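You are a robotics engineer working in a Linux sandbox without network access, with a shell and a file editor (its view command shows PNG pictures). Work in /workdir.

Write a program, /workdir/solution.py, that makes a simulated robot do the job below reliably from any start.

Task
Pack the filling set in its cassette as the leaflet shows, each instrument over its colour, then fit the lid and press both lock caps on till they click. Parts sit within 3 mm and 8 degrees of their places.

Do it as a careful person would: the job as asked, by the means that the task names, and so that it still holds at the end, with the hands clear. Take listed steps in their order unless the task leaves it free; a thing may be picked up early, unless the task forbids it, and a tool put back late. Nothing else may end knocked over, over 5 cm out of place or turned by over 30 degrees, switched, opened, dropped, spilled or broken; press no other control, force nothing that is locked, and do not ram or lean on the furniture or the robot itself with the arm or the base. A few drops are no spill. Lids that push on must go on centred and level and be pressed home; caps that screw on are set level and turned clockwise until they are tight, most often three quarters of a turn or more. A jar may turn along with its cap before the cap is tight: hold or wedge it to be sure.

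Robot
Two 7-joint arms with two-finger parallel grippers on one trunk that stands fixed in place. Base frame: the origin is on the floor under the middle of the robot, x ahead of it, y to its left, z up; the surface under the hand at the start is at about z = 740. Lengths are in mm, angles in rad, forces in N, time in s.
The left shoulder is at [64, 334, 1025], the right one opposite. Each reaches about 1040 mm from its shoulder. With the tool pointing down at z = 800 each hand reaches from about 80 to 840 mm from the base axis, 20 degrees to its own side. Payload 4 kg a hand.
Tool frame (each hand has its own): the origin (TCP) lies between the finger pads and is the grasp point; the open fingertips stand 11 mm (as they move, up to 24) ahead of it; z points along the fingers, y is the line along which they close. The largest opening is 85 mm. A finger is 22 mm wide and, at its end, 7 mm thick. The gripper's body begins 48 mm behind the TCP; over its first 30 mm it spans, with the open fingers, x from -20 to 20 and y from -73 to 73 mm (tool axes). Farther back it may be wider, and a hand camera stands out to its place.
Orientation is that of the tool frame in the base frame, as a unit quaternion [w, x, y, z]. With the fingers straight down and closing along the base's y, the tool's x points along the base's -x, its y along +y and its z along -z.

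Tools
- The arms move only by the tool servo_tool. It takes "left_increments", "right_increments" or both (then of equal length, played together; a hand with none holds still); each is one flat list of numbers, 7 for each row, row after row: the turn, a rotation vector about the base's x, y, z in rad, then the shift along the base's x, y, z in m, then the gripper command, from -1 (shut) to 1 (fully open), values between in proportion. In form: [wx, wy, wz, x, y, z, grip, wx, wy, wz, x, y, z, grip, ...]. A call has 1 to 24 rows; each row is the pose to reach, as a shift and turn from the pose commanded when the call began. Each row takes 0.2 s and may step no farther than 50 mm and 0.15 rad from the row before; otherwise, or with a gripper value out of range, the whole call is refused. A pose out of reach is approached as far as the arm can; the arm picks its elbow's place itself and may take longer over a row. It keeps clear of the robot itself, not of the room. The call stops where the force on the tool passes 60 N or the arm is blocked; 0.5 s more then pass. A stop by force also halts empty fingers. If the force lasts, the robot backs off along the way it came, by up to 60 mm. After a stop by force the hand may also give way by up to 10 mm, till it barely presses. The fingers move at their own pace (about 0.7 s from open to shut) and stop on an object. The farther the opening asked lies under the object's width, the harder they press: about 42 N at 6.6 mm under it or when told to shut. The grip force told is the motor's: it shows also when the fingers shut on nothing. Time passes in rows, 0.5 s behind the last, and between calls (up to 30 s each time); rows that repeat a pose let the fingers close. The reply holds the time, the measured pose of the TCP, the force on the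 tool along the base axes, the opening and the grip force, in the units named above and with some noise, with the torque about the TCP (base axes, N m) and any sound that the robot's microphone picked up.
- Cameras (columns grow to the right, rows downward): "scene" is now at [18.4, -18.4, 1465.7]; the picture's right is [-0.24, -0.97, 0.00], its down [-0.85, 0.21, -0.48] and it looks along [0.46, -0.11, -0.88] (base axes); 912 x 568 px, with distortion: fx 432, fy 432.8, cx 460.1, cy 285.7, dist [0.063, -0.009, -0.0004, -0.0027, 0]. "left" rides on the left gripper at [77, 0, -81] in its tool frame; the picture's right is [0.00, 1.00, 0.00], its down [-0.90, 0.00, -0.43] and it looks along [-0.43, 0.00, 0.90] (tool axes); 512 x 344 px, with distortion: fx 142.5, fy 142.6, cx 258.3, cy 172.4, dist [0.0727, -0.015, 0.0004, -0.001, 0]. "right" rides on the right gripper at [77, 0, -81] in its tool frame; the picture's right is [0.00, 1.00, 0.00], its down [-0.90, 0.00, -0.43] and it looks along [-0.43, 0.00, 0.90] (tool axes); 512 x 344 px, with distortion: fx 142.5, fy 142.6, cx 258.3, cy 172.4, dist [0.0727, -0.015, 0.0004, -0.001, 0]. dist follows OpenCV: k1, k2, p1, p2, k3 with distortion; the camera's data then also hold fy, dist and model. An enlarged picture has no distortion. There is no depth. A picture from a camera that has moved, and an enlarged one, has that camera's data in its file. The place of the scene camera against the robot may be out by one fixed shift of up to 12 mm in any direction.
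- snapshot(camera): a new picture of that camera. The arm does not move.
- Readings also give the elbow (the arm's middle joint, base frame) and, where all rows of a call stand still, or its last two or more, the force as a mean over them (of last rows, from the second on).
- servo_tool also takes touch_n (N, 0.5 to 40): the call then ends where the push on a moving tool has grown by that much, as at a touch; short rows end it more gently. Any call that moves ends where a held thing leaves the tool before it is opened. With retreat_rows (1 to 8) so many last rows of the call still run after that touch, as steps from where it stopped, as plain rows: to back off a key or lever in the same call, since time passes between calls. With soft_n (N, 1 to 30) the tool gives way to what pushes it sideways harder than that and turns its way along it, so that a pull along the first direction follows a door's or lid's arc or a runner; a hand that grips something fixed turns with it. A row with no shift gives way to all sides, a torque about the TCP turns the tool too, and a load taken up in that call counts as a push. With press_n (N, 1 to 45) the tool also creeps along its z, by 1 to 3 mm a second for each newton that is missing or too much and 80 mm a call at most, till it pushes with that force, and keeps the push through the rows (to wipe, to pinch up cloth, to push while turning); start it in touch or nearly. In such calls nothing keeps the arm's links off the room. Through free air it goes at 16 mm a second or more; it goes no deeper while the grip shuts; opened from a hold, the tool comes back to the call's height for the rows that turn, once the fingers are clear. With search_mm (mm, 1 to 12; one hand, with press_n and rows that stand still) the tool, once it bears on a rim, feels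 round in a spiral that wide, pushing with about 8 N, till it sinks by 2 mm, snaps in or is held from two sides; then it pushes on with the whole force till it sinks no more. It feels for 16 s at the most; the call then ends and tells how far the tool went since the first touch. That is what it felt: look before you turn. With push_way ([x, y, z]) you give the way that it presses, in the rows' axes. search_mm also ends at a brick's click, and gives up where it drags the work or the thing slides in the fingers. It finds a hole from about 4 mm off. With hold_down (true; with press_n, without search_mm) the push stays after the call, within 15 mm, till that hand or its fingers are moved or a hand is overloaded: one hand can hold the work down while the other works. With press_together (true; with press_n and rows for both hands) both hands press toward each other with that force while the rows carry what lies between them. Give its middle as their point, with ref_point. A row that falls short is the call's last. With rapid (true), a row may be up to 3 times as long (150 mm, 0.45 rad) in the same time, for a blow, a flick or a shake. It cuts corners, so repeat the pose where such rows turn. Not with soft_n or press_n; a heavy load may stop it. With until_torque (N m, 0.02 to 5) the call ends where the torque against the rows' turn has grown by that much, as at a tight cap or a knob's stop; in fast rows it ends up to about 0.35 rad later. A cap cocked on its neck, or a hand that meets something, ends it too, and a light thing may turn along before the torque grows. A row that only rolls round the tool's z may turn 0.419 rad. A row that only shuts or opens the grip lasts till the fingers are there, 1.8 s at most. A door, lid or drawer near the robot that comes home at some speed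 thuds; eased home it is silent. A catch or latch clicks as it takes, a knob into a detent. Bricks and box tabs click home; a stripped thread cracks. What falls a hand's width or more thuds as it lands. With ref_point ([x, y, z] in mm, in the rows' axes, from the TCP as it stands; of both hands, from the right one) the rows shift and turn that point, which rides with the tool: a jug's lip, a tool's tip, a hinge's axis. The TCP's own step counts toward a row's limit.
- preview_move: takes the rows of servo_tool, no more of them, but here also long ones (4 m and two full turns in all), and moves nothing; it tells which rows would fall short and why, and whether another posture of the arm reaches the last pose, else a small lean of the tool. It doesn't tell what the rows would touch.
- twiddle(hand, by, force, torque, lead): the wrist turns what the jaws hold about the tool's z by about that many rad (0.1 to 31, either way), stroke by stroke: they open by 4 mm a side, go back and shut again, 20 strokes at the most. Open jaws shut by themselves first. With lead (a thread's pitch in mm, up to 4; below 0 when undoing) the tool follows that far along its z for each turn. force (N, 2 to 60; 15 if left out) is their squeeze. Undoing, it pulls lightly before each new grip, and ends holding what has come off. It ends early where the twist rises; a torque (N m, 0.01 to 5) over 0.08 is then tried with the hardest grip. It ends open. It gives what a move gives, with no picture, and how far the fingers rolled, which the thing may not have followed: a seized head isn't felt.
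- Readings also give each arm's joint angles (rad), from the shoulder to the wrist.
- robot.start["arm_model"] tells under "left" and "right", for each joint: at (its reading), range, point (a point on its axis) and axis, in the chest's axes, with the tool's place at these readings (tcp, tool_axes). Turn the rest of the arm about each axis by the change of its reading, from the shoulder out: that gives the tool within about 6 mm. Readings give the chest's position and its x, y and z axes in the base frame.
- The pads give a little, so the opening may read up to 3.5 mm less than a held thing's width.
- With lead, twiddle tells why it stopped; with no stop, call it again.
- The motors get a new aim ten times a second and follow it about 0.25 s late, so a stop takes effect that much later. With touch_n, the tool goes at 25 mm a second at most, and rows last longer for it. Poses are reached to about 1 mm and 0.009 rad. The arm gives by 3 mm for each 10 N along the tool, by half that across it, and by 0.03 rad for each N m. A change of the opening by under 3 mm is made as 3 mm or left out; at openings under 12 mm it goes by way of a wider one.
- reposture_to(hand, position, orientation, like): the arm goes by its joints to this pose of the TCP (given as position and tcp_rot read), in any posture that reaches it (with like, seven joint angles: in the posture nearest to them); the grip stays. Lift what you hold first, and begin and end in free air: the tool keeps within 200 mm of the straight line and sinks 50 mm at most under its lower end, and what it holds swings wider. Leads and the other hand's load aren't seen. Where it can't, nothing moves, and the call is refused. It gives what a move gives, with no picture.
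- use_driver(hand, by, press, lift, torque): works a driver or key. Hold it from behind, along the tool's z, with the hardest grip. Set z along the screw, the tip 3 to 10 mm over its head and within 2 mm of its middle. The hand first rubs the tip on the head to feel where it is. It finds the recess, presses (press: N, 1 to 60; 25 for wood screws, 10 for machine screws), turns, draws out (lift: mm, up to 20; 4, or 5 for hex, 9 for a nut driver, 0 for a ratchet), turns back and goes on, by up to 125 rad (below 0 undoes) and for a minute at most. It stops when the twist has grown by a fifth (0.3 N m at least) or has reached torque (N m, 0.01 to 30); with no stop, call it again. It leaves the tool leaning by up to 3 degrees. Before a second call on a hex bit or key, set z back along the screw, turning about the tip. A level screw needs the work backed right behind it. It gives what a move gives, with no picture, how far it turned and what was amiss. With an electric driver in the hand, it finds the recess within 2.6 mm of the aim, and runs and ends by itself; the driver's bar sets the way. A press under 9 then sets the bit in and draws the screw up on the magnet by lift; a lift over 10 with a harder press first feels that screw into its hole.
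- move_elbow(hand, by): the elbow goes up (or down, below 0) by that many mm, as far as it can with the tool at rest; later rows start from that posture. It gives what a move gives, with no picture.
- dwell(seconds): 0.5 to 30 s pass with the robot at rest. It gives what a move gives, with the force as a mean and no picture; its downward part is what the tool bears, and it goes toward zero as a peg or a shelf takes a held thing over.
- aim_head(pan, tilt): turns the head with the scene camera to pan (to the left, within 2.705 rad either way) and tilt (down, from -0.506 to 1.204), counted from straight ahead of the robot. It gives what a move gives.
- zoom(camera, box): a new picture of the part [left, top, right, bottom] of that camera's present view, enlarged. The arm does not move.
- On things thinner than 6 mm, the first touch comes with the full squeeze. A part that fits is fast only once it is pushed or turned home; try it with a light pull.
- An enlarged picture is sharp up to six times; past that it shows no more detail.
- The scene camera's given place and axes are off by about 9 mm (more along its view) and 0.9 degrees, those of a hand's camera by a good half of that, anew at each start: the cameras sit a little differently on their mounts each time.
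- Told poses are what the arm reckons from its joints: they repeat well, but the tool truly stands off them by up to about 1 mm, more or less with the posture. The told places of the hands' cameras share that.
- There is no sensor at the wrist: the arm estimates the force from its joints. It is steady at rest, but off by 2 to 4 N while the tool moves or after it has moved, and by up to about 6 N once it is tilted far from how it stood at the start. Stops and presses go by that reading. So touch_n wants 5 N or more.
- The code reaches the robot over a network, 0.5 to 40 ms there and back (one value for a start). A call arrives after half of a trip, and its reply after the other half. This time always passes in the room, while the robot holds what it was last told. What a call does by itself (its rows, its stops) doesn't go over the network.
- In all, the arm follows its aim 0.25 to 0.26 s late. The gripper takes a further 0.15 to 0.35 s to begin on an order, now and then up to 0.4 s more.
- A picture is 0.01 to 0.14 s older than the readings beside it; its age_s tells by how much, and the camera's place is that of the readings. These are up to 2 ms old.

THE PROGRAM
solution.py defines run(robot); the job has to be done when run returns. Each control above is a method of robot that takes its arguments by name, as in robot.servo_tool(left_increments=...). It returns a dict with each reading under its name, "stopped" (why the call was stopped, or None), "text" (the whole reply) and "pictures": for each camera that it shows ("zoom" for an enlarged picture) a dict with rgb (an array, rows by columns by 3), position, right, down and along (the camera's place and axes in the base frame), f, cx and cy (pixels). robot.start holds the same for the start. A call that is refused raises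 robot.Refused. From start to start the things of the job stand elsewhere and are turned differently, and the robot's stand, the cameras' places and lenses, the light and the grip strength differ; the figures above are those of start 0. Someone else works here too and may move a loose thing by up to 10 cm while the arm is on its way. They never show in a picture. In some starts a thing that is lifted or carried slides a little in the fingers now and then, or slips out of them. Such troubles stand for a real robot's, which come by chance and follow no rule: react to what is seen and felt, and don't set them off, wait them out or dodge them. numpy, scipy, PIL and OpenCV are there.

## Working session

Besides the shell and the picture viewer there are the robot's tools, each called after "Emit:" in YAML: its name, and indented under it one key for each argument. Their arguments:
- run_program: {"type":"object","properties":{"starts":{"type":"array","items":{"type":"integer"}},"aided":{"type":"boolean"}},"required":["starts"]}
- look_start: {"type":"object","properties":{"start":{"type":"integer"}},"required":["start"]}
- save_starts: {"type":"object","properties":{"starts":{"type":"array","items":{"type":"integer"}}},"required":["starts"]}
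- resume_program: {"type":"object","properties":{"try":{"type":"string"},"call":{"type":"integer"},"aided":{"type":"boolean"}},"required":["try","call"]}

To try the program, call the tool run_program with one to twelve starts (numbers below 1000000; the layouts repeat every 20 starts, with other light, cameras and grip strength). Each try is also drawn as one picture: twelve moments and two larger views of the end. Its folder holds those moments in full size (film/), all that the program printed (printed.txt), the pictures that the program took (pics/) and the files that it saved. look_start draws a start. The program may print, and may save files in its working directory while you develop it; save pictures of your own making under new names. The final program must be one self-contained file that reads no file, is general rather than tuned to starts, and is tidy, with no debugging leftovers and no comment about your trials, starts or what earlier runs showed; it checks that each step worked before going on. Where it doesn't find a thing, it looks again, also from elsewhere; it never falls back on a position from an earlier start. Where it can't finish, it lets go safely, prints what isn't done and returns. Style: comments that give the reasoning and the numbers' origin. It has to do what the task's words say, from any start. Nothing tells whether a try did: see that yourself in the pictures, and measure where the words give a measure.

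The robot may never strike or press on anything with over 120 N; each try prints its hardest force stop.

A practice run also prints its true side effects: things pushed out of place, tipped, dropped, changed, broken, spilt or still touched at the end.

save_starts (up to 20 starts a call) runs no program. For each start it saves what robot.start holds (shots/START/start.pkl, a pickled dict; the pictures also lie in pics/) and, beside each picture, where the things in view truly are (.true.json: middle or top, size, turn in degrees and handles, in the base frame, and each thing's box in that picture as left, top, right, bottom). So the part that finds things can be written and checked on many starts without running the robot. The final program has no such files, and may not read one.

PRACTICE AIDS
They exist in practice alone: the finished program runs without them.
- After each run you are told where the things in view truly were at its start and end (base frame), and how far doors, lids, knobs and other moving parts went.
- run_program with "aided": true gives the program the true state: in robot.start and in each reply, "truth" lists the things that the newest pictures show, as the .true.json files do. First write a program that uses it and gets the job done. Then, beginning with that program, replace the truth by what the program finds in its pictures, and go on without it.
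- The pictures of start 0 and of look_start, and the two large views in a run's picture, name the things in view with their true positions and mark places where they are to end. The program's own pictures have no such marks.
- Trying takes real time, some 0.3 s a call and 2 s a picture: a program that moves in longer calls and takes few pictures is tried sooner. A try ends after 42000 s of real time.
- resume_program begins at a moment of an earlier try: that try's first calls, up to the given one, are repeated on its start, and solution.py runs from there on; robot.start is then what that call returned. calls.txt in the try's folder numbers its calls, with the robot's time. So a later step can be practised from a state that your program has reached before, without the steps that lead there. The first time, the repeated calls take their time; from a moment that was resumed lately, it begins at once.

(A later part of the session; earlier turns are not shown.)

```bash
cd /workdir; cat src/6_job.py
```

```text
# ---------------------------------------------------------------- the job

STATIONS = [np.array([-70, y, 0.0]) for y in (70, 250, -70, -250)]  # the views from these cover the bench
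# Places to try round a seat, along and across the part, the nearest first. The rims leave about 0.8 mm either
# way, so no place between them is missed; the four farthest corners are left out.
NUDGES = sorted(itertools.product((0, 1.2, -1.2, 2.4, -2.4), (0, 1.1, -1.1, 2.2, -2.2)), key=np.linalg.norm)[:-4]


class Unfinished(Exception):
    """The job can't go on."""


class Job:
    def __init__(self, robot):
        self.arms = [Arm(robot, side) for side in ("left", "right")]
        self.arm = None  # the one that is at work; the other is parked
        self.contents, self.lid, self.caps = filling_set()
        self.parts = [*self.contents, self.lid, *self.caps]
        self.fixtures = [(FURNITURE, SAME), (CASSETTE, SAME), (RIMS, SAME)]
        self.begun = False  # till then nothing can lie in the cassette

    def others(self, part):
        known = [other for other in self.parts if other is not part and other.pose is not None]
        return self.fixtures + [(other.shape, other.pose) for other in known]

    def use(self, arm):
        if self.arm not in (None, arm):
            self.arm.park()
        self.arm = arm
        return arm

    # ------------------------------------------------------------ getting to know the bench

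    def find_frame(self):
        """Find the cassette roughly: the hands start high enough to see the whole table."""
        guess = shift(560, 0, 740 - TABLE)  # the middle of the arms' reach, and the table's told height
        for step in (0, 1, -1):
            for arm in self.arms:
                if step:
                    arm.travel(arm.within_reach(arm.over([500 + 80 * step, arm.outward * 200], 1000, 180)))
                seen = find_cassette(arm.look(guess[:3, 3], 200), guess, 300, 20)
                if seen is not None:
                    for each in self.arms:
                        each.adopt(shift(seen[:3, 3]) @ turn(Z, yaw(seen)))
                        each.unwind()
                        each.park()
                    return
        raise Unfinished("the cassette is not to be seen")

    def calibrate(self, arm):
        """Feel the height of the empty cassette's floor, then view the cassette from several sides."""
        floor = shift(-40, 0, FLOOR + fingertip(0)) @ turn(Z, arm.easy_heading(DOWN)) @ DOWN
        arm.travel(lifted(floor), 0)
        arm.move(shift(0, 0, 24) @ floor)
        arm.adopt(shift(0, 0, arm.feel_down(floor, 24)))
        arm.move(lifted(arm.aim))
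        views = []
        for height in (130, 170):
            # Turning on one spot would not tell a twist of the camera from a twist of the cassette.
            for twist, x, y, rise in ((-110, -50, 50, 0), (-35, 30, -50, 40), (35, 30, 50, 0), (110, -50, -50, 40)):
                arm.travel(arm.within_reach(arm.over([x, y], height + rise, arm.easy_heading(DOWN) + twist)))
                views.append(arm.look([0, 0, 0], 100))
            result = calibrate(views)
            if result:
                arm.mount, arm.cast = result[0], colour_cast(views)
                return arm.adopt(result[1])
        raise Unfinished(f"the {arm.side} hand's camera can't make out the cassette")

    def inspect(self, point, span=None):
        """Two views of a place, wide ones or of that span round it.

        They lie apart on a slant, which gives depth to edges of any direction.
        """
        near = self.arms[int(point[1] < 0)]
        arm = self.use(near if self.arm is None or abs(point[1]) > 60 else self.arm)
        height = 200 if span is None else 80 + span
        about = 180 + arm.outward * (90 if abs(point[1]) > 280 else -90)  # near a wall the wrist keeps inward
        middle = arm.within_reach(arm.over(point, height, about), 45)
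        area = box((-200, 190), (-130, 130), [0]) if span is None else box((-span, span), (-span, span), [0])
        views = []
        for step in (-0.15 * height, 0.15 * height):
            arm.travel(shift(step, step * arm.outward, 0) @ middle)
            views.append(arm.look(point + area))
        return views

    def close_up(self, part, pose):
        return self.inspect(part.middle(pose), part.shape.radius + 25)

    def surfaces(self, places):
        """These places, sorted by the heights at which a part may lie there."""
        board = np.all((places > BOARD[0]) & (places < BOARD[1]), axis=1)
        cassette = over_cassette(places)
        tops = [RIM + 3] if self.lid.packed else [FLOOR, 7, 20]  # the lid, or the floor, rims and instruments
        return ([(0, places[board & ~cassette]), (TABLE, places[~board])]
                + [(top, places[cassette]) for top in tops if self.begun])

    def candidates(self, part, point, views):
        places = grid(BENCH[:, 0], np.clip([point[1] - 170, point[1] + 170], *BENCH[:, 1]))
        return spot(part, views, self.others(part), self.surfaces(places))

    def scrutinised(self, part, doubtful):
        """The best fit near a doubtful one, in pictures from close by."""
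        x, y, _ = part.middle(doubtful.pose)
        surfaces = self.surfaces(grid((x - 25, x + 25), (y - 25, y + 25)))
        return best_of(spot(part, self.close_up(part, doubtful.pose), self.others(part), surfaces))

    def find(self, part, seen=()):
        """Look for a part in views that were taken before, then where it was last, then all over the bench."""
        last = part.middle(part.seat if part.pose is None else part.pose) * [1, 1, 0]
        tour = [last, *sorted(STATIONS, key=lambda station: np.linalg.norm(station - last))]
        best = Fit(FAIR, None)
        for point, views in itertools.chain(seen, ((point, self.inspect(point)) for point in tour)):
            for fit in self.candidates(part, point, views)[:3]:
                if best.agreement < GOOD and fit.agreement > best.agreement - DOUBT:
                    best = best_of([best, fit if fit.agreement > GOOD else self.scrutinised(part, fit)])
            if best.agreement >= GOOD:
                break
        if best.pose is None:
            raise Unfinished(f"the {part.name} is not to be seen")
        part.pose = part.levelled(best.pose)

    def survey(self):
        """Calibrate both cameras and find every part.

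        The unmistakable ones come first, so that their edges can't be taken for the others.
        """
        self.find_frame()
        seen = []
        for arm, points in zip(self.arms, (STATIONS[:2], STATIONS[2:])):
            self.calibrate(self.use(arm))
            seen += [(point, self.inspect(point)) for point in points]
        order = sorted(self.parts, key=lambda part: (part.colour == "grey", -part.shape.radius))
        for part in order:
            fit = best_of(fit for point, views in seen for fit in self.candidates(part, point, views))
            if fit.agreement > GOOD:
                part.pose = part.levelled(fit.pose)
                if part.stand:
                    part.home = part.pose
                    self.fixtures.append((part.stand, part.home))
        for part in order:
            if part.pose is None:
                self.find(part, seen[::-1])
        self.begun = True

    # ------------------------------------------------------------ handling a part

    def choose(self, part):
        """The best plan that the robot says it can carry out."""
        extra = [0.7 * (arm is not self.arm) for arm in self.arms]  # change hands only for a clear gain
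        for plan in itertools.islice(plans(part, self.arms, extra, self.others(part)), 30):
            source, target = plan.source @ plan.hold.tool, plan.target @ plan.hold.tool
            if self.use(plan.arm).can_reach([lifted(backed(source)), source, lifted(target, part, plan.target),
                                             target, lifted(backed(target))]):
                return plan
        raise Unfinished(f"the {part.name} can't be gripped where it lies")

    def sight(self, part, pose):
        """The part as it shows from where the arm stands, if it is near that pose."""
        span = max(6, part.shape.radius / 2.5)  # a long part also fits fairly well when slid along itself
        fit = follow(part.shape, pose, self.arm.look(apply(pose, part.shape.corners), 12), self.others(part), span)
        return part.unspun(fit.pose, pose) if fit.agreement > FAIR else None

    def holding(self, hold):
        """The pads give by up to 3.5 mm. An opening wider than the part means that something else is caught too."""
        return -min(4, hold.width / 2) < self.arm.opening - hold.width < 1.5

    def let_go(self, opening):
        self.arm.grip(opening)
        self.arm.move(backed(self.arm.aim), step=15)
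        self.arm.move(lifted(self.arm.aim))

    def take(self, part, plan):
        """Grip the part if two looks on the way down show it lying still; returns its pose, or else None."""
        arm, hold, pose = self.arm, plan.hold, plan.source
        roomy = clearance(gripper(hold.width + MARGIN), pose @ hold.tool, self.others(part) + [(part.shape, pose)]) > 1
        opening = hold.width + (MARGIN if roomy else RELEASE)
        arrived = arm.travel(lifted(backed(pose @ hold.tool)), opening)
        for tolerance in (6, 2.5):  # how far a look may differ from the one before, if nothing has moved
            pose, before = self.sight(part, pose) if arrived else None, pose
            if pose is None or part.apart(pose, before)[0] > tolerance:
                arm.move(lifted(arm.aim))
                return None
            tool = pose @ hold.tool
            arrived = arm.move(backed(tool) if tolerance == 6 else tool, step=10, touch_n=10)
        if arrived:
            arm.grip(0)
            if self.holding(hold):
                return pose
        self.let_go(opening)
        return None

    def refit(self, part, hold, target):
        """Measure the cassette and the held part in one picture; returns the hold as it truly is, or else None.

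        The cassette has some play, the arm's error varies with its posture, and the board may have been moved.
        """
        shape, pose = (LID, self.lid.seat) if self.lid.packed else (CASSETTE, SAME)
        held = self.arm.pose @ inverse(hold.tool)
        view = self.arm.look(np.vstack([box((-95, 95), (-95, 95), [pose[2, 3]]), apply(held, part.shape.corners)]), 5)
        hold = as_held(part, hold, view)
        if part is self.lid:  # it hides the cassette
            return hold
        others = [(other.shape, other.pose) for other in self.parts if other.packed and other.shape is not shape]
        for span, arms in ((4, [self.arm]), (100, self.arms)):
            fit = follow(shape, pose, view, others + [(part.shape, held)], span)
            if fit.agreement > GOOD:
                for arm in arms:
                    arm.adopt(fit.pose @ inverse(pose))
                return hold if self.arm.move(lifted(target @ hold.tool, part, target)) else None
        return None

    def lower(self, part, hold, target):
        """Carry the part to a pose and feel it into place; tells whether it is down."""
        arm = self.arm
        arm.move(lifted(arm.aim, part, arm.aim @ inverse(hold.tool)), step=20)
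        if not (self.holding(hold) and arm.travel(lifted(target @ hold.tool, part, target))):
            return False
        if part.apart(target, part.seat)[0] > 1:
            return self.set_down(hold, target, np.inf)  # anywhere else, it is down where it touches
        hold = self.refit(part, hold, target)
        if hold is None:
            return False
        return self.slot_in(hold, target) if part.shape is CARD else self.set_down(hold, target, part.leeway)

    def set_down(self, hold, target, leeway):
        """Feel for the place where the part goes down to within that leeway, and ease the push there."""
        arm = self.arm
        for along, across in NUDGES:
            tool = target @ shift(along, across, 0) @ hold.tool
            arm.move(shift(0, 0, 14) @ tool, step=10, touch_n=10)  # just above the pins, teeth and rims
            if not self.holding(hold):
                return False
            height = arm.feel_down(tool, 4)
            if height < leeway:
                arm.move(shift(0, 0, height - 0.3) @ tool)
                return True
            arm.move(shift(0, 0, max(height + 4, 14)) @ tool)
        return False

    def slot_in(self, hold, target):
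        """Feel the card in between its rails and end posts, which are 8 high and leave it 0.4 mm all round.

        Tilted, its lower corner finds the gap between the rails while both ends are clear of the posts.
        Then that corner is pushed against its post, and the other end swings down just inside the other.
        """
        arm, tilted = self.arm, shift(0, 0, 6.8) @ turn(Y, -7) @ hold.tool
        # It's tried in steps of half the play: first every other place, then those in between.
        for across in (0, 0.6, -0.6, 1.2, -1.2, 1.8, -1.8, 0.3, -0.3, 0.9, -0.9, 1.5, -1.5, 2.2, -2.2):
            arm.move(target @ shift(4, across, 6) @ tilted, step=10, touch_n=10)
            if not self.holding(hold):
                return False
            if arm.feel_down(target @ shift(4, across, 0) @ tilted, 0, 1.5) > 1.5:  # on a rail it stands 3 higher
                continue
            for along in (-1.2, -3):
                arm.move(target @ shift(along, across, 0) @ tilted, step=2)
                if arm.feel_down(target @ shift(along, across, 0) @ hold.tool, 0) < 4:
                    arm.move(target @ shift(along + 1.2, across, 0) @ hold.tool)
                    return True
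            arm.move(shift(0, 0, 8) @ arm.aim)
        return False

    def seated(self, part):
        """Within two thirds of the 3 mm and 8 degrees allowed."""
        off, turned = part.apart(part.pose, part.seat)
        return off < 2 and turned < 5.5

    def pack(self, part):
        """Move the part till it is seen in its seat. After any mishap it is looked for afresh."""
        sure = True
        for _ in range(10):
            if not sure:
                self.find(part)
            if self.seated(part):
                part.packed = True
                return
            plan = self.choose(part)
            source, sure = self.take(part, plan), False
            if source is None:  # next time, favour another hold
                part.holds = [hold._replace(penalty=hold.penalty + 2 * (hold is plan.hold)) for hold in part.holds]
                continue
            down = self.lower(part, plan.hold, plan.target)
            if not down and self.holding(plan.hold):
                self.lower(part, plan.hold, source)  # back, for a fresh grip
            part.pose = self.arm.pose @ inverse(plan.hold.tool)
            self.let_go(plan.hold.width + RELEASE)
            seen = self.sight(part, plan.target) if down else None
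            if seen is not None:
                part.pose, sure = part.levelled(seen), True
        raise Unfinished(f"the {part.name} won't go into its place")

    def check_contents(self):
        """Before the lid hides them: are all parts still where they were put? A doubt gets a closer look."""
        def in_place(part, views):
            fit = refine(part.shape, part.seat, views, self.others(part), slack=3)
            return fit.agreement > FAIR and part.apart(fit.pose, part.seat)[0] < 2.5

        wide = self.inspect(np.zeros(3))
        for part in self.contents:
            if not (in_place(part, wide) or in_place(part, self.close_up(part, part.seat))):
                part.packed = False
                self.find(part)
                self.pack(part)

    def press(self, cap):
        """Press a cap home with the shut fingertips: in their grip it would slide before it clicks."""
        top = cap.seat @ shift(0, 0, CAP.corners[:, 2].max() + fingertip(0))
        arm = self.use(self.arms[int(top[1, 3] < 0)])
        tool = top @ turn(Z, arm.easy_heading(top @ DOWN)) @ DOWN
        arm.travel(lifted(tool), 0)
        arm.move(shift(0, 0, 8) @ tool)
        arm.feel_down(tool, 6)
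        for _ in range(25):  # stretched out, the arm gives by as much as 8 mm for 10 N
            reply = arm.play([shift(0, 0, -2) @ arm.aim])
            clicked = "snap" in reply["text"] or "click" in reply["text"]
            firm = reply["stopped"] or reply[arm.side + "_wrist_force"][2] > 50  # no push fit needs over 45 N
            if clicked or firm:
                break
        arm.move(shift(0, 0, 4) @ tool, step=5)
        # A cap that stays silent under the full force may have been home already: then it is felt 2 mm down.
        home = clicked or (firm and abs(arm.feel_down(tool, 6) + 2.2) < 0.6)
        arm.move(lifted(tool))
        return home

    def lock(self, cap):
        for _ in range(3):
            self.pack(cap)
            cap.packed = self.press(cap)
            if cap.packed:
                return
            self.find(cap)
        raise Unfinished("a lock cap won't click")

    def work(self):
        """The leaflet's steps in their order."""
        self.survey()
        for part in self.contents:
            self.pack(part)
        self.check_contents()
        self.pack(self.lid)
        for cap in self.caps:
            self.lock(cap)

    def withdraw(self):
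        """Set down whatever the fingers still hold, and take the hand out of the way."""
        arm = self.arm
        if arm.asked == 0 and arm.opening > 1:
            arm.feel_down(arm.aim, arm.aim[2, 3])
            self.let_go(arm.opening + RELEASE)
        arm.move(lifted(arm.aim))
        arm.park()


def run(robot):
    job = Job(robot)
    try:
        job.work()
    except (Unfinished, robot.Refused) as trouble:
        print("Stopped:", trouble)
    if job.arm:
        job.withdraw()
    missing = [part.name for part in job.parts if not part.packed]
    print("Not done: " + ", ".join(missing) if missing else "The set is packed and locked.")
```

```bash
cd /workdir; grep -n "checked\|plan " runs/034_start160/log.txt | cut -c1-200 | tail -30; echo; n=$(grep -n "plan lid" runs/034_start160/log.txt | head -1 | cut -d: -f1); sed -n "$((n-6)),$((n+50))p" runs/034_start160/log.txt | cut -c1-220
```

```text
49:[  94  156.2] plan notched rack right (-135.1,55.8,0.0|-90.0 t0) (-15.0,-42.0,2.5|180.0 t0) w 12 lean 0 0
63:[ 143  207.8] plan notched rack right (-184.9,55.9,0.0|-90.0 t0) (-15.0,42.0,2.5|180.0 t0) w 12 lean 0 0
77:[ 194  257.5] plan red instrument right (-112.4,-242.1,13.0|-90.1 t0) (-75.0,0.0,15.5|-90.0 t0) w 9 lean 23 23
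88:[ 221  287.3] plan orange instrument right (-22.3,-241.8,13.0|-90.0 t0) (-51.0,0.0,15.5|-90.0 t0) w 9 lean 11 11
99:[ 246  314.5] plan yellow instrument right (67.6,-241.7,13.0|-90.0 t0) (-27.0,0.0,15.5|-90.0 t0) w 9 lean 11 11
110:[ 271  341.6] plan green instrument right (-157.6,-241.6,13.0|-89.9 t0) (-3.0,0.0,15.5|-90.0 t0) w 9 lean 11 11
121:[ 296  369.0] plan blue instrument right (22.6,-241.8,13.0|-90.1 t0) (21.0,0.0,15.5|-90.0 t0) w 9 lean 11 11
132:[ 321  396.0] plan purple instrument right (-67.6,-241.9,13.0|-90.0 t0) (45.0,0.0,15.5|-90.0 t0) w 9 lean 11 11
143:[ 346  423.0] plan card right (-183.2,-64.8,0.0|-90.2 t0) (77.0,-6.0,2.5|-90.0 t0) w 1.8 lean 0 0
155:[ 373  455.6] plan pot left (-216.8,-168.5,0.0|30.0 t0) (77.0,-64.0,2.5|180.0 t0) w 22 lean 15 15
166:[ 402  489.4] plan bur holder left (-133.5,-65.0,0.0|-90.0 t0) (77.0,56.0,2.5|-90.0 t0) w 40 lean 0 0
178:[ 431  523.4] checked
179:[ 432  523.4] plan lid left (-24.1,238.8,0.0|-0.0 t0) (0.0,0.0,30.0|-90.0 t0) w 12 lean 0 0
186:[ 444  536.9] plan lid left (-48.1,205.4,0.0|179.3 t0) (0.0,0.0,30.0|90.0 t0) w 12 lean 0 0
198:[ 466  568.4] plan lid left (-63.4,197.5,0.0|178.8 t0) (0.0,0.0,30.0|90.0 t0) w 12 lean 0 0
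231:[ 599  700.1] plan lid left (-62.7,198.0,0.0|178.3 t0) (0.0,0.0,30.0|90.0 t0) w 12 lean 0 0
264:[ 729  830.1] plan lid left (-61.9,198.6,0.0|178.3 t0) (0.0,0.0,30.0|90.0 t0) w 12 lean 0 0
297:[ 856  958.0] plan lid left (-62.2,198.3,0.0|178.1 t0) (0.0,0.0,30.0|90.0 t0) w 12 lean 0 0
330:[ 984 1087.7] plan lid left (-62.6,198.5,0.0|177.5 t0) (0.0,0.0,30.0|90.0 t0) w 12 lean 0 0
353:[1062 1165.9] plan lid left (0.9,-0.4,25.5|89.5 t12) (0.0,0.0,30.0|90.0 t0) w 12 lean 12 0
386:[1197 1321.0] plan lid left (1.0,-0.4,25.3|89.8 t12) (0.0,0.0,30.0|90.0 t0) w 12 lean 12 0
419:[1358 1494.1] plan lid left (1.7,-1.1,25.8|90.2 t12) (0.0,0.0,30.0|90.0 t0) w 12 lean 12 0

[ 421  512.9]    feel 0.89 off [0.09 0.21] lag 2.89 F [-2.7, 0.9, 4.4] w 40.0
[ 423  515.5]    grip 43.5 44.0 0.0
[ 426  517.9]    follow #63 0.71 (77.0,56.0,2.5|-90.0 t0) -> (77.1,56.5,2.5|-89.5 t0)
[ 426  517.9] packed bur holder (77.1,56.5,2.5|-89.5 t0)
[ 431  523.4] inspect [0. 0. 0.] () left
[ 431  523.4] checked
[ 432  523.4] plan lid left (-24.1,238.8,0.0|-0.0 t0) (0.0,0.0,30.0|-90.0 t0) w 12 lean 0 0
[ 435  528.2]    follow #66 0.94 (-24.1,238.8,0.0|-0.0 t0) -> (-23.1,239.3,0.0|0.1 t0)
[ 437  530.3]    follow #67 0.94 (-23.1,239.3,0.0|0.1 t0) -> (-49.0,205.7,0.0|-0.7 t0)
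[ 438  531.7] TAKE FAILED lid
[ 443  536.9] inspect [-24.07 238.84   0.  ] () left
[ 443  536.9]    spot #69 lid ['0.84(-48.1,205.4,0.0|179.3 t0)', '0.69(-36.0,205.3,0.0|179.3 t0)']
[ 443  536.9] FIND lid (-48.1,205.4,0.0|179.3 t0) []
[ 444  536.9] plan lid left (-48.1,205.4,0.0|179.3 t0) (0.0,0.0,30.0|90.0 t0) w 12 lean 0 0
[ 447  543.6]    follow #70 0.94 (-48.1,205.4,0.0|179.3 t0) -> (-49.3,205.7,0.0|179.4 t0)
[ 449  545.8]    follow #71 0.92 (-49.3,205.7,0.0|179.4 t0) -> (-49.3,205.8,0.0|179.4 t0)
[ 451  549.2]    grip 0 11.9 28.6
[ 454  554.5]    MOVE FAILED [3.83 6.26 5.03] [ 1.13 -0.17  0.16] [0.862, 0.84, 0.162, 1.237, -0.119, 1.086, 0.864]
[ 454  554.5] LOWER FAILED lid 11.9
[ 457  559.5]    MOVE FAILED [-4.42 -6.76 -4.97] [-0.01 -1.26 -0.44] [0.935, 0.574, 0.553, 1.934, -0.426, 0.73, -0.127]
[ 457  559.5] LOWER FAILED lid 11.9
[ 458  560.7]    grip 15.5 15.7 0.1
[ 465  568.4] inspect [-53.08 199.05   0.  ] () left
[ 465  568.4]    spot #73 lid ['0.65(-63.4,197.5,0.0|178.8 t0)', '0.54(-75.4,197.7,0.0|178.8 t0)']
[ 465  568.4] FIND lid (-63.4,197.5,0.0|178.8 t0) []
[ 466  568.4] plan lid left (-63.4,197.5,0.0|178.8 t0) (0.0,0.0,30.0|90.0 t0) w 12 lean 0 0
[ 469  575.7]    follow #74 0.49 (-63.4,197.5,0.0|178.8 t0) -> (-64.0,198.2,0.0|178.4 t0)
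[ 471  578.1]    follow #75 0.46 (-64.0,198.2,0.0|178.4 t0) -> (-64.2,198.7,0.0|178.5 t0)
[ 473  581.5]    grip 0 12.4 27.7
[ 477  587.0]      inhand 0.83 [-0.7, -0.1, 1.5, -1.1, -0.5, -0.4] slid 0.83 [-0.8, -0.1, 1.6, -1.1, -0.5, -0.4]
[ 477  587.0]      held (0.3,-0.2,59.5|90.1 t0) [ 0.3 -0.2 61. ] 11.9 []
[ 480  590.2]    feel 11.81 off [ 0.3  -0.56] lag 1.81 F [-1.1, 0.2, 0.6] w 11.9
[ 484  593.9]    feel 11.61 off [-0.2  -0.54] lag 1.61 F [-0.6, 1.1, -0.4] w 11.9
[ 488  597.5]    feel 11.41 off [0.   0.04] lag 1.41 F [-1.4, 3.1, 0.2] w 11.9
[ 492  601.2]    feel 11.51 off [ 0.41 -0.46] lag 1.51 F [-1.4, 0.7, 0.6] w 11.9
[ 496  604.9]    feel 11.41 off [-0.11 -0.35] lag 1.41 F [0.0, 0.6, -0.6] w 11.9
[ 500  608.6]    feel 11.71 off [ 0.51 -0.25] lag 1.71 F [-0.5, 0.6, -0.4] w 11.9
[ 504  612.3]    feel 11.81 off [ 0.31 -0.27] lag 1.81 F [-0.3, -1.4, -0.3] w 11.9
[ 508  616.0]    feel 11.61 off [-0.51 -0.64] lag 1.61 F [-0.5, 0.9, -0.6] w 11.9
[ 513  620.5]    feel 10.31 off [-0.01 -0.36] lag 2.31 F [-1.9, 1.0, 2.2] w 11.9
[ 518  624.9]    feel 10.01 off [ 0.2  -0.44] lag 2.01 F [-0.8, 0.7, 0.7] w 11.9
[ 523  629.3]    feel 10.11 off [0.5  0.02] lag 2.11 F [-1.2, 1.2, 1.6] w 11.9
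[ 528  633.7]    feel 9.81 off [ 0.22 -0.36] lag 1.81 F [-0.9, 1.1, 0.1] w 11.9
[ 533  638.1]    feel 9.71 off [-0.12 -0.15] lag 1.71 F [0.3, 0.4, -0.1] w 11.9
[ 538  642.5]    feel 9.51 off [ 0.31 -0.34] lag 1.51 F [-1.2, -1.2, -1.2] w 11.9
[ 543  646.9]    feel 9.41 off [ 0.41 -0.38] lag 1.41 F [-0.2, 0.2, -1.6] w 11.9
[ 548  651.3]    feel 9.51 off [ 0.09 -0.14] lag 1.51 F [-0.2, 0.4, 0.3] w 11.9
[ 553  655.7]    feel 9.61 off [-0.11 -0.07] lag 1.61 F [-0.1, 0.1, -0.5] w 11.9
[ 559  660.9]    feel 8.21 off [0.42 0.35] lag 2.21 F [-0.7, 1.8, 1.2] w 11.9
[ 565  666.0]    feel 7.91 off [0.52 0.13] lag 1.91 F [-1.4, 2.5, 0.1] w 11.9
[ 571  671.1]    feel 8.11 off [0.58 0.05] lag 2.11 F [0.1, 1.1, 0.1] w 11.9
[ 577  676.3]    feel 7.51 off [0.18 0.23] lag 1.51 F [-0.6, 0.1, -1.3] w 11.9
[ 578  677.4] LOWER FAILED lid 11.9
[ 589  690.1]    feel 1.83 off [0.16 0.54] lag 1.83 F [-0.1, 0.6, 0.4] w 11.9
[ 591  692.5]    grip 15.5 15.7 0.1
[ 598  700.1] inspect [-64.32 199.25   0.  ] () left
[ 598  700.1]    spot #78 lid ['0.63(-62.7,198.0,0.0|178.3 t0)', '0.54(-50.7,197.8,0.0|178.4 t0)']
```

```bash
cd /workdir; cat src/4_arm.py src/5_plan.py
```

```text
# ---------------------------------------------------------------- moving

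UPPER_ARM, FOREARM = 420.0, 314.0  # from the arm model
SIDE_ROOM = 490.0  # for the joints' middles: the side walls stand at 585, and the links' radius is 65
PARKED, OTHER_SIDE = 370.0, 185.0  # how far out an idle arm waits, and how far toward it the other may work
CLEAR = 60.0  # above everything on the board, the lid's handle on the closed cassette included


class Arm:
    """One arm with its gripper and camera."""

    def __init__(self, robot, side):
        self.robot, self.side = robot, side
        self.outward = 1 if side == "left" else -1
        self.frame = SAME  # the base frame serves till the cassette is found
        self.mount, self.cast = np.zeros(6), np.ones(3)  # the camera's errors
        self.read(robot.start)
        self.aim, self.asked = self.pose, 85.0  # the commanded pose and opening
        model = robot.start["arm_model"][side]
        self.shoulder = np.add(robot.start["chest position"], [*model["point"][0][:2], 0])
        self.sense = -np.sign(np.dot(model["axis"][6], model["tool_axes"][2]))
        self.lens = robot.start["pictures"][side]
        self.camera = CAMERA.copy()
        self.camera[:3, :3] = self.pose[:3, :3].T @ np.c_[self.lens["right"], self.lens["down"], self.lens["along"]]

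    def read(self, reply):
        w, x, y, z = reply[self.side + "_tcp_rot"]
        in_base = shift(reply[self.side + "_position"])
        in_base[:3, :3] = Rotation.from_quat([x, y, z, w]).as_matrix()
        self.pose = inverse(self.frame) @ in_base
        self.elbow = apply(inverse(self.frame), reply[self.side + "_elbow"])
        self.opening = reply[self.side + "_width"]
        self.joints = reply[self.side + "_joint angles"]

    def adopt(self, cassette):
        """Count poses from this newly measured pose of the cassette."""
        self.frame, back = self.frame @ cassette, inverse(cassette)
        self.pose, self.aim, self.shoulder = back @ self.pose, back @ self.aim, apply(back, self.shoulder)

    def to_wrist(self, pose):
        return apply(pose, WRIST) - self.shoulder

    def easy_heading(self, pose):
        """The heading at which the last joint is in the middle of its range, with the elbow on top."""
        x, y, _ = self.to_wrist(pose)
        return np.degrees(np.arctan2(y, x)) + 180

    def twist(self, pose):
        return wrapped(heading(pose) - self.easy_heading(pose))

    def effort(self, pose):
        """How awkward a pose is: about 1 for each joint that is well toward its limit, infinite beyond.

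        The limits follow from the links' lengths and the joints' ranges in the arm model, less a margin.
        """
        wrist = self.to_wrist(pose)
        reach, raised = np.linalg.norm(wrist), np.linalg.norm(wrist + CLEAR * Z)
        across = -self.outward * (self.easy_heading(pose) - 180)  # beyond 65 the arm has to dodge the chest
        if reach < 275 or max(reach, raised) > 724 or not -85 < across < 65 or abs(self.twist(pose)) > 145:
            return np.inf
        # The elbow can be anywhere on a circle round the line from the shoulder to the wrist.
        centre = wrist * (UPPER_ARM ** 2 - FOREARM ** 2 + reach ** 2) / (2 * reach ** 2)
        side = np.cross(Z, wrist) * np.sqrt((UPPER_ARM ** 2 - centre @ centre) / (wrist[:2] @ wrist[:2]))
        top = np.cross(wrist, side) / reach
        forearm = wrist - centre - top
        bend = angle(forearm, pose[:3, 2])  # the sixth joint: singular at 0, at its end at 117
        x, y, _ = np.cross(forearm, pose[:3, 2]) @ pose[:3, :3]
        roll = np.degrees(np.arctan2(x, -y))  # the last joint, at its end at 175
        # The robot lets the elbow stray outward from the top, and farther to spare the last joint.
        stray = np.radians(50 if -self.outward * roll > 100 else 20)
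        elbow = centre + top * np.cos(stray) + self.outward * side * np.sin(stray)
        out = self.outward * np.r_[(self.shoulder + [elbow, wrist])[:, 1], pose[1, 3]]
        if not 18 < bend < 110 or abs(roll) > 150 or out.max() > SIDE_ROOM or out.min() < -OTHER_SIDE:
            return np.inf
        return ((reach - 500) / 220) ** 6 + (roll / 125) ** 6 + ((bend - 64) / 45) ** 6 + (max(across, 0) / 58) ** 4

    def within_reach(self, pose, spare=0.0):
        """The pose, slid level toward or away from the shoulder till the arm is at ease."""
        wrist = self.to_wrist(pose)
        out = np.linalg.norm(wrist[:2])
        nearest = max(290, 200 + 0.65 * wrist[2])  # any nearer the upper arm stands upright, and may flip
        wanted = np.clip(out, nearest + spare, np.sqrt(705 ** 2 - wrist[2] ** 2) - spare)  # straight, it spans 734
        return shift(*(wrist[:2] * (wanted / out - 1)), 0) @ pose

    def over(self, point, height, about):
        """The upright tool at that height and heading, with its camera nearly above a point."""
        return shift(*point[:2], height) @ turn(Z, about) @ DOWN @ shift(-57, 0, 0)

    def path(self, start, target, step, turn_step):
        """Poses along the straight way, turning the way that keeps the last joint in its range."""
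        first, last = (self.easy_heading(pose) + self.twist(pose) for pose in (start, target))
        if start is self.aim:
            wound = self.easy_heading(start) + self.sense * np.degrees(self.joints[6])
            first = wound + wrapped(first - wound)
        upright = turn(Z, -first) @ start
        lean = rotation_between(upright, turn(Z, -last) @ target)
        count = int(max(distance(start, target) / step, (abs(last - first) + np.linalg.norm(lean)) / turn_step)) + 1
        poses = []
        for share in np.arange(1, count + 1) / count:
            poses.append(turn(Z, first + share * (last - first)) @ turn(lean, share) @ upright)
            poses[-1][:3, 3] = (start + share * (target - start))[:3, 3]
        return poses

    def rows(self, poses):
        to_base, grip = self.frame[:3, :3], np.clip(self.asked / 42.5 - 1, -1, 1)
        rows, turned = [], np.zeros(3)
        for pose in poses:
            # The robot goes from one rotation vector straight to the next, so they mustn't wrap at half a turn.
            turned, before = rotation_between(self.aim, pose), turned
            if np.linalg.norm(turned - before) > 180:
                turned *= 1 - 360 / np.linalg.norm(turned)
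            rows += [*to_base @ np.radians(turned), *to_base @ (pose - self.aim)[:3, 3] / 1000, grip]
        return {self.side + "_increments": np.array(rows).tolist()}

    def can_reach(self, targets):
        """Ask the robot whether it could go to these poses one after the other."""
        poses = [self.aim]
        for target in targets:
            poses += self.path(poses[-1], target, 300, 60)
        return "fall short" not in self.robot.preview_move(**self.rows(poses[1:]))["text"]

    def play(self, poses, **options):
        """Send one call, and keep track of the pose that the robot takes as commanded."""
        reply = self.robot.servo_tool(**self.rows(poses), **options)
        self.read(reply)
        start, self.aim = self.aim, poses[-1]
        way = (self.aim - start)[:3, 3]
        if "row's line" in reply["text"] and way.any():  # after a touch: the nearest point on the way
            self.aim = shift(way * ((self.pose - self.aim)[:3, 3] @ way) / (way @ way)) @ self.aim
        elif reply["stopped"] or "press_n" in options:
            self.aim = self.pose
        return reply

    def move(self, target, opening=None, step=45.0, **options):
        """Go straight to a pose; tells whether the tool got there."""
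        self.asked = self.asked if opening is None else opening
        poses = self.path(self.aim, target, step, 8) + [target] * 2  # a row may turn by 8.6; the last two settle
        for begin in range(0, len(poses), 24):
            if self.play(poses[begin:begin + 24], **options)["stopped"]:
                return False
        error = np.r_[(self.pose - target)[:3, 3], rotation_between(target, self.pose)]
        if np.linalg.norm(error) > 3:
            self.aim = self.pose
            return False
        # The joints' steps leave 0.25 mm of scatter, so only a share of an error is taken as lasting.
        self.aim = nudged(self.aim, 0.3 * error)
        return True

    def travel(self, target, opening=None):
        """A long move through free air, in stages, so that the elbow can't stray as far as a side wall."""
        self.asked = self.asked if opening is None else opening
        poses = self.path(self.aim, target, 45, 8)
        while True:
            sideways = np.cross(Z, self.to_wrist(self.pose))  # an elbow 95 out that way is some 20 degrees off the top
            if abs((self.elbow - self.shoulder) @ sideways) > 95 * np.linalg.norm(sideways):
                self.read(self.robot.move_elbow(hand=self.side, by=200))
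            if len(poses) <= 8:
                return self.move(target)
            if self.play(poses[:6])["stopped"]:
                return False
            poses = poses[6:]

    def at_ease(self, y):
        """A high pose in the middle of the reach."""
        place = shift(self.shoulder[0] + 410, y, 200)
        return place @ turn(Z, self.easy_heading(place @ DOWN)) @ DOWN

    def unwind(self):
        """Take the posture that the planner counts on: the elbow on top, and no joint wound up."""
        ready = self.at_ease(self.outward * 260)
        in_base = self.frame @ ready
        x, y, z, w = Rotation.from_matrix(in_base[:3, :3]).as_quat()
        self.read(self.robot.reposture_to(hand=self.side, position=in_base[:3, 3].tolist(), orientation=[w, x, y, z],
                                          like=[0, 0.4, 0, 1.6, 0, 1.2, 0]))
        self.aim = self.pose

    def park(self):
        """Get out of the other arm's way."""
        if self.joints[1] < 0:  # the upper arm has flipped over backward
            self.travel(self.at_ease(self.outward * 260))
            self.unwind()
        self.travel(self.at_ease(self.outward * PARKED), 0)

    def grip(self, opening):
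        self.asked = opening
        self.play([self.aim])

    def feel_down(self, target, beyond, step=2.0):
        """Lower the tool to a pose and at most that far beyond; tells how high above it the tool bore.

        The arm gives by up to 3 mm for each 10 N, and its pose is read far more finely than its force. So
        a touch shows as a lag, and steps of 2 mm keep the push under about 12 N.
        """
        for height in np.arange(-beyond, max((self.aim - target)[2, 3] - 1, 1 - beyond), step)[::-1]:
            stopped = self.play([shift(0, 0, height) @ target])["stopped"]
            if stopped or (self.pose - self.aim)[2, 3] > 1.2:
                break
        return (self.pose - target)[2, 3]

    def look(self, points, margin=0.0):
        """An enlarged picture that holds these points with a margin around them."""
        size = np.array(self.lens["rgb"].shape[1::-1])
        around = (np.reshape(points, (-1, 1, 3)) + box((-margin, margin), (-margin, margin), [0])).reshape(-1, 3)
        local = apply(inverse(self.pose @ nudged(self.camera, self.mount)), around)
        flat = np.clip(local[:, :2] / np.maximum(local[:, 2:], 1), -1.5, 1.5)
        squared = np.sum(flat ** 2, axis=1, keepdims=True)
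        k1, k2 = self.lens["dist"][:2]
        pixels = flat * (1 + k1 * squared + k2 * squared ** 2) * self.lens["f"] + [self.lens["cx"], self.lens["cy"]]
        # More than four times only blurs the edges; less than 1.4 times only adds the gripper and the room.
        half = size / 2 * np.clip((np.ptp(pixels, axis=0) / size).max(), 1 / 4, 1 / 1.4)
        middle = np.clip((pixels.min(axis=0) + pixels.max(axis=0)) / 2, half, size - half)
        corners = np.r_[middle - half, middle + half].round().astype(int).tolist()
        picture = self.robot.zoom(camera=self.side, box=corners)["pictures"]["zoom"]
        return View(picture, self.frame, self.pose, self.opening, self.mount, self.cast)


# ---------------------------------------------------------------- planning

MARGIN, RELEASE = 7.0, 3.5  # how much wider than a part the fingers open to take it, and to let it go
Plan = namedtuple("Plan", "arm hold source target")  # source and target are poses of the part


def lifted(tool, part=None, pose=None):
    """The tool, raised till it and the part that it holds in that pose clear everything."""
    corners = apply(tool, gripper(0).corners)
    if part:
        corners = np.vstack([corners, apply(pose, part.shape.corners)])
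    return shift(0, 0, max(CLEAR - corners[:, 2].min(), 0)) @ tool


def backed(tool):
    """The tool drawn back along its axis, with the fingers off the part."""
    return tool @ shift(0, 0, -28)


class Stop:
    """A pose of a part, and what it costs each arm to work there with each hold.

    The cost is that of the best of the part's spins, and the pose with that spin is kept beside it.
    """

    def __init__(self, part, pose, arms, things, final=False):
        self.cost, self.poses = np.full((len(arms), len(part.holds)), np.inf), {}
        for spin, (h, hold) in itertools.product(part.spins, enumerate(part.holds)):
            spun = pose @ turn(Z, spin)
            tool = spun @ hold.tool
            # The tool may lean by 53, but less at the seat, since the arm's error grows with it; the pads by 37.
            if angle(tool[:3, 2], -Z) > (36 if final else 53) or abs(tool[2, 1]) > 0.6:
                continue
            costs = np.array([arm.effort(tool) for arm in arms]) + angle(tool[:3, 2], -Z) / 10 + hold.penalty
            if np.any(costs < self.cost[:, h]):
                shut, narrow, wide = (clearance(gripper(hold.width + more), tool, things)
                                      for more in (0, RELEASE, MARGIN))
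                # A finger that brushes a wall as it lets go does no harm; one that comes to fetch must be free.
                if min(shut, narrow + 1.5 * final) < 0.3:
                    continue
                costs += max(2.5 - min(shut, narrow if final else max(wide, 0)), 0) ** 2
                for a in np.flatnonzero(costs < self.cost[:, h]):
                    self.cost[a, h], self.poses[a, h] = costs[a], spun


def free_poses(part, things):
    """Poses on the board with room for the part and the fingers round it: for each turn, a few well apart."""
    places, things = grid(*BOARD.T, 10), [(thing, pose) for thing, pose in things if thing is not FURNITURE]
    taken = KDTree(np.vstack([apply(pose, thing.points)[:, :2] for thing, pose in things]))
    for rest, about in itertools.product(part.rests[:2], range(0, 360, 30)):
        alike = len(part.spins) if rest is SAME else 1  # the turns that this one stands for
        if about >= 360 / alike:
            continue
        pose = turn(Z, about) @ rest
        outline = places[:, None] + apply(pose, part.shape.points[::len(part.shape.points) // 40])[:, :2]
        room = taken.query(outline)[0].min(axis=1)
        free = np.all((outline > BOARD[0] + 5) & (outline < BOARD[1] - 5), axis=(1, 2))
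        free &= ~over_cassette(places) & (room > 8)
        # Room counts till a whole finger fits into it; after that, the nearer place is the better one.
        merit = np.minimum(room, 45) - np.linalg.norm(places - part.pose[:2, 3], axis=1) / 20
        chosen = []
        for place in places[free][np.argsort(-merit[free])]:
            if (len(chosen) < 2 + alike and all(np.linalg.norm(place - other) > 120 for other in chosen)
                    and clearance(part.shape, shift(*place, 0) @ pose, things) > 4):
                chosen.append(place)
                yield shift(*place, 0) @ pose


def plans(part, arms, extra, things):
    """Ways to bring a part to its seat, or a step nearer to it, the best first; extra is a cost for each arm.

    Where no one hold suits both ends, the part is set down on the board, turned or stood up, once or twice.
    """
    source, seat = Stop(part, part.pose, arms, things), Stop(part, part.seat, arms, things, final=True)
    source.cost += np.reshape(extra, (-1, 1))

    def cheapest_first(onward, limit):
        choices = [(source.cost[key] + stop.cost[key] + rest, key, stop)
                   for stop, rest in onward.items() for key in source.poses.keys() & stop.poses.keys()]
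        return [Plan(arms[a], part.holds[h], source.poses[a, h], stop.poses[a, h])
                for cost, (a, h), stop in sorted(choices, key=lambda choice: choice[0]) if cost < limit]

    # How high a part lies in the cassette is hard to see, so from there it had better go by way of the board.
    # The lid is too large for that, and the card would fall over.
    regrasp, direct = 15.0, 30.0 * (over_cassette(part.pose[:2, 3]) and part.shape is not LID)
    yield from cheapest_first({seat: direct}, np.inf if part.shape is CARD else regrasp)
    if part.shape is not CARD:
        poses = [*free_poses(part, things), *([] if part.home is None else [part.home])]
        stops, onward = [Stop(part, pose, arms, things) for pose in poses], {seat: 0.0}
        for _ in range(2):
            onward = {stop: regrasp + min(np.min(stop.cost + then.cost) + rest for then, rest in onward.items())
                      for stop in stops} | {seat: 0.0}
        yield from cheapest_first(onward | {seat: direct}, np.inf)
```

View /workdir/runs/034_start160/film.png

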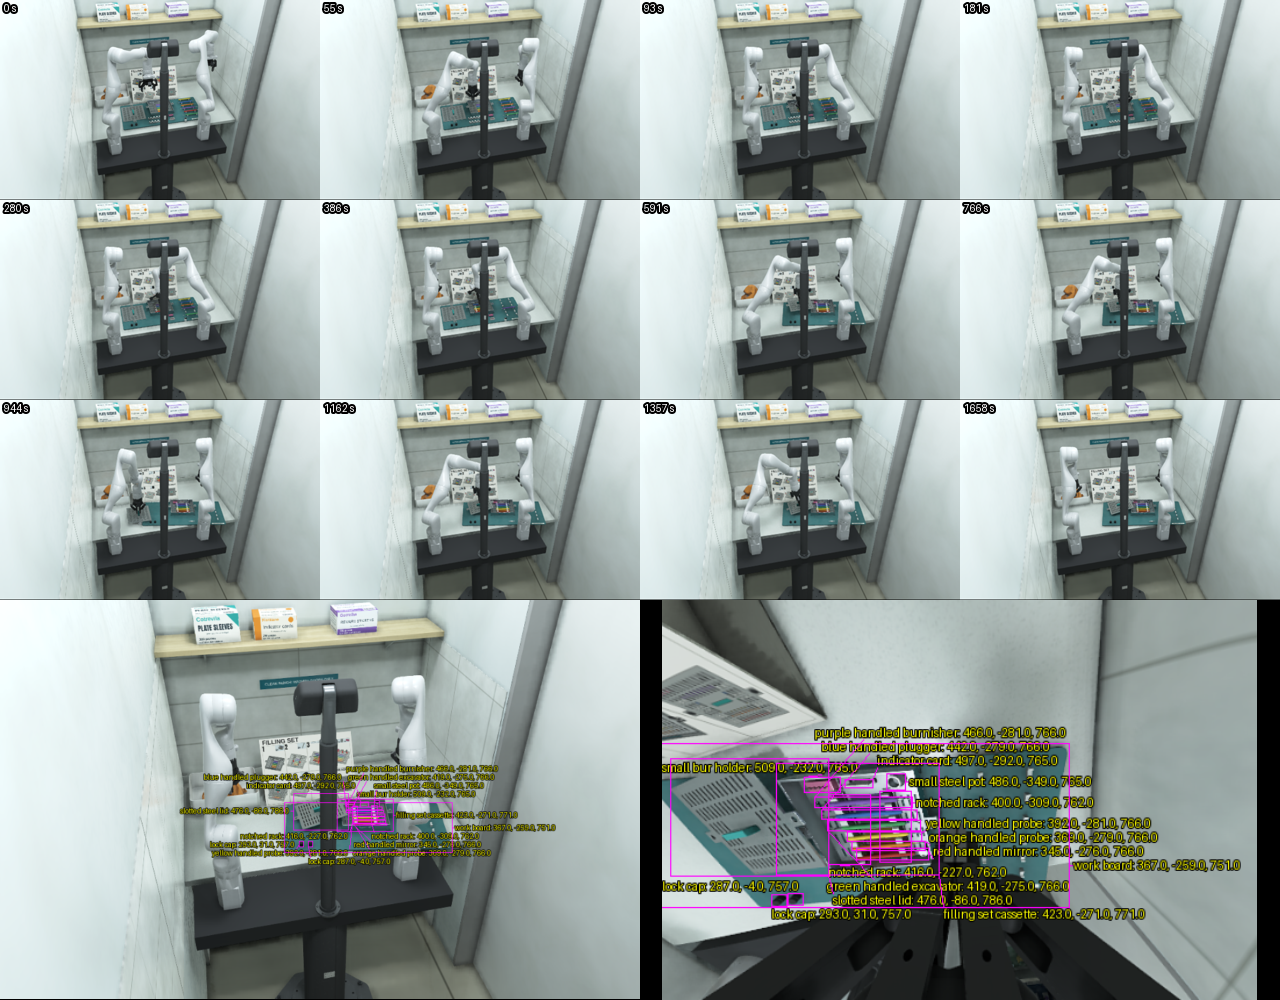

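```bash
cd /workdir; ls runs/034_start160 | grep -v pkl; ls runs/034_start160/film; sed -n 436,460p runs/034_start160/calls.txt | cut -c1-260; n=$(grep -n "plan lid" runs/034_start176/log.txt | head -1 | cut -d: -f1); sed -n "$((n-1)),$((n+32))p" runs/034_start176/log.txt | cut -c1-200
```

```text
calls.txt
film
film.png
log.txt
pics
printed.txt
solution.py
00_0s.png
01_55s.png
02_93s.png
03_181s.png
04_280s.png
05_386s.png
06_591s.png
07_766s.png
08_944s.png
09_1162s.png
10_1357s.png
11_1658s.png
436 530.3 s servo_tool
437 530.3 s zoom
438 531.7 s servo_tool
439 533.4 s servo_tool
440 535.5 s servo_tool
441 535.5 s zoom
442 536.9 s servo_tool
443 536.9 s zoom
444 539.8 s preview_move
445 541.5 s servo_tool
446 543.6 s servo_tool
447 543.7 s zoom
448 545.8 s servo_tool
449 545.8 s zoom
450 548.0 s servo_tool
451 549.2 s servo_tool
452 550.7 s servo_tool
453 552.4 s servo_tool
454 554.5 s servo_tool
455 555.7 s servo_tool
456 557.4 s servo_tool
457 559.5 s servo_tool
458 560.7 s servo_tool
459 562.0 s servo_tool
460 563.2 s servo_tool
[ 439  525.6] checked
[ 442  530.2] plan lid left (-24.9,237.9,0.0|-0.0 t0) (0.0,0.0,30.0|-90.0 t0) w 12 lean 0 0
[ 444  531.9]    follow #64 0.87 (-24.9,237.9,0.0|-0.0 t0) -> (-24.9,238.0,0.0|-0.0 t0)
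[ 446  534.0]    follow #65 0.85 (-24.9,238.0,0.0|-0.0 t0) -> (-24.1,207.6,0.0|-0.1 t0)
[ 447  535.4] TAKE FAILED lid
[ 452  540.5] inspect [-24.87 237.9    0.  ] () left
[ 452  540.5]    spot #67 lid ['0.89(-24.5,207.3,0.0|-0.0 t0)', '0.72(-12.5,207.3,0.0|-0.0 t0)']
[ 452  540.5] FIND lid (-24.5,207.3,0.0|-0.0 t0) []
[ 453  540.5] plan lid left (-24.5,207.3,0.0|180.0 t0) (0.0,0.0,30.0|90.0 t0) w 12 lean 0 0
[ 456  547.3]    follow #68 0.88 (-24.5,207.3,0.0|180.0 t0) -> (-24.5,207.6,0.0|180.0 t0)
[ 458  549.5]    follow #69 0.87 (-24.5,207.6,0.0|180.0 t0) -> (-24.4,207.7,0.0|180.0 t0)
[ 460  553.0]    grip 0 11.9 22.6
[ 463  558.5]    MOVE FAILED [7.45 5.7  1.93] [-0.41 -0.57  2.12] [0.635, 0.702, 0.005, 1.536, -0.002, 0.894, 0.904]
[ 463  558.5] LOWER FAILED lid 31.3
[ 464  560.5]    grip 15.5 15.5 0.1
[ 465  561.8]    MOVE FAILED [-7.12 -5.79 -1.5 ] [-0.    0.8  -2.43] [0.634, 0.667, -0.017, 1.503, 0.002, 0.972, 0.927]
[ 470  565.7] inspect [7.74 5.5  0.  ] () left
[ 470  565.7]    spot #71 lid ['0.63(15.7,2.2,25.6|91.8 t14)', '0.43(14.9,26.2,25.3|91.8 t14)']
[ 470  565.7] FIND lid (15.7,2.2,25.6|91.8 t14) []
[ 471  565.7] plan lid left (15.7,2.2,25.6|91.8 t14) (0.0,0.0,30.0|90.0 t0) w 12 lean 14 0
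[ 473  597.5]    follow #72 0.86 (15.7,2.2,25.6|91.8 t14) -> (16.5,2.1,25.6|91.9 t14)
[ 475  599.0]    follow #73 0.85 (16.5,2.1,25.6|91.9 t14) -> (16.4,2.2,25.6|91.9 t14)
[ 477  602.5]    grip 0 11.9 22.9
[ 480  605.5]      inhand 0.75 [-0.1, 0.6, 0.8, -0.2, 0.3, -0.1] slid 0.75 [-0.1, 0.6, 0.9, -0.2, 0.3, -0.1]
[ 480  605.5]      held (-0.1,0.1,60.0|90.2 t0) [-0.1  0.1 61.5] 11.9 []
[ 486  610.7]    feel 5.22 off [0.57 0.37] lag 1.22 F [0.1, 0.7, 1.4] w 11.9
[ 494  617.1]    feel 3.52 off [-0.13  0.27] lag 1.52 F [1.6, -0.1, 2.1] w 11.9
[ 502  623.5]    feel 3.32 off [0.67 0.07] lag 1.32 F [1.5, 0.7, 1.4] w 11.9
[ 510  630.0]    feel 3.42 off [0.17 0.67] lag 1.42 F [0.9, 0.7, 2.1] w 11.9
[ 517  635.7]    feel 5.22 off [ 0.27 -0.33] lag 1.22 F [1.3, 0.5, 1.2] w 11.9
[ 525  642.1]    feel 3.62 off [0.37 0.27] lag 1.62 F [2.1, 0.2, 3.0] w 11.9
[ 532  647.8]    feel 5.22 off [-0.23  0.17] lag 1.22 F [2.0, 0.0, 0.5] w 11.9
[ 540  654.4]    feel 3.52 off [ 0.87 -0.13] lag 1.52 F [1.1, 0.9, 2.3] w 11.9
[ 547  660.1]    feel 5.92 off [0.57 0.07] lag 1.92 F [0.7, 0.3, 0.7] w 11.9
```

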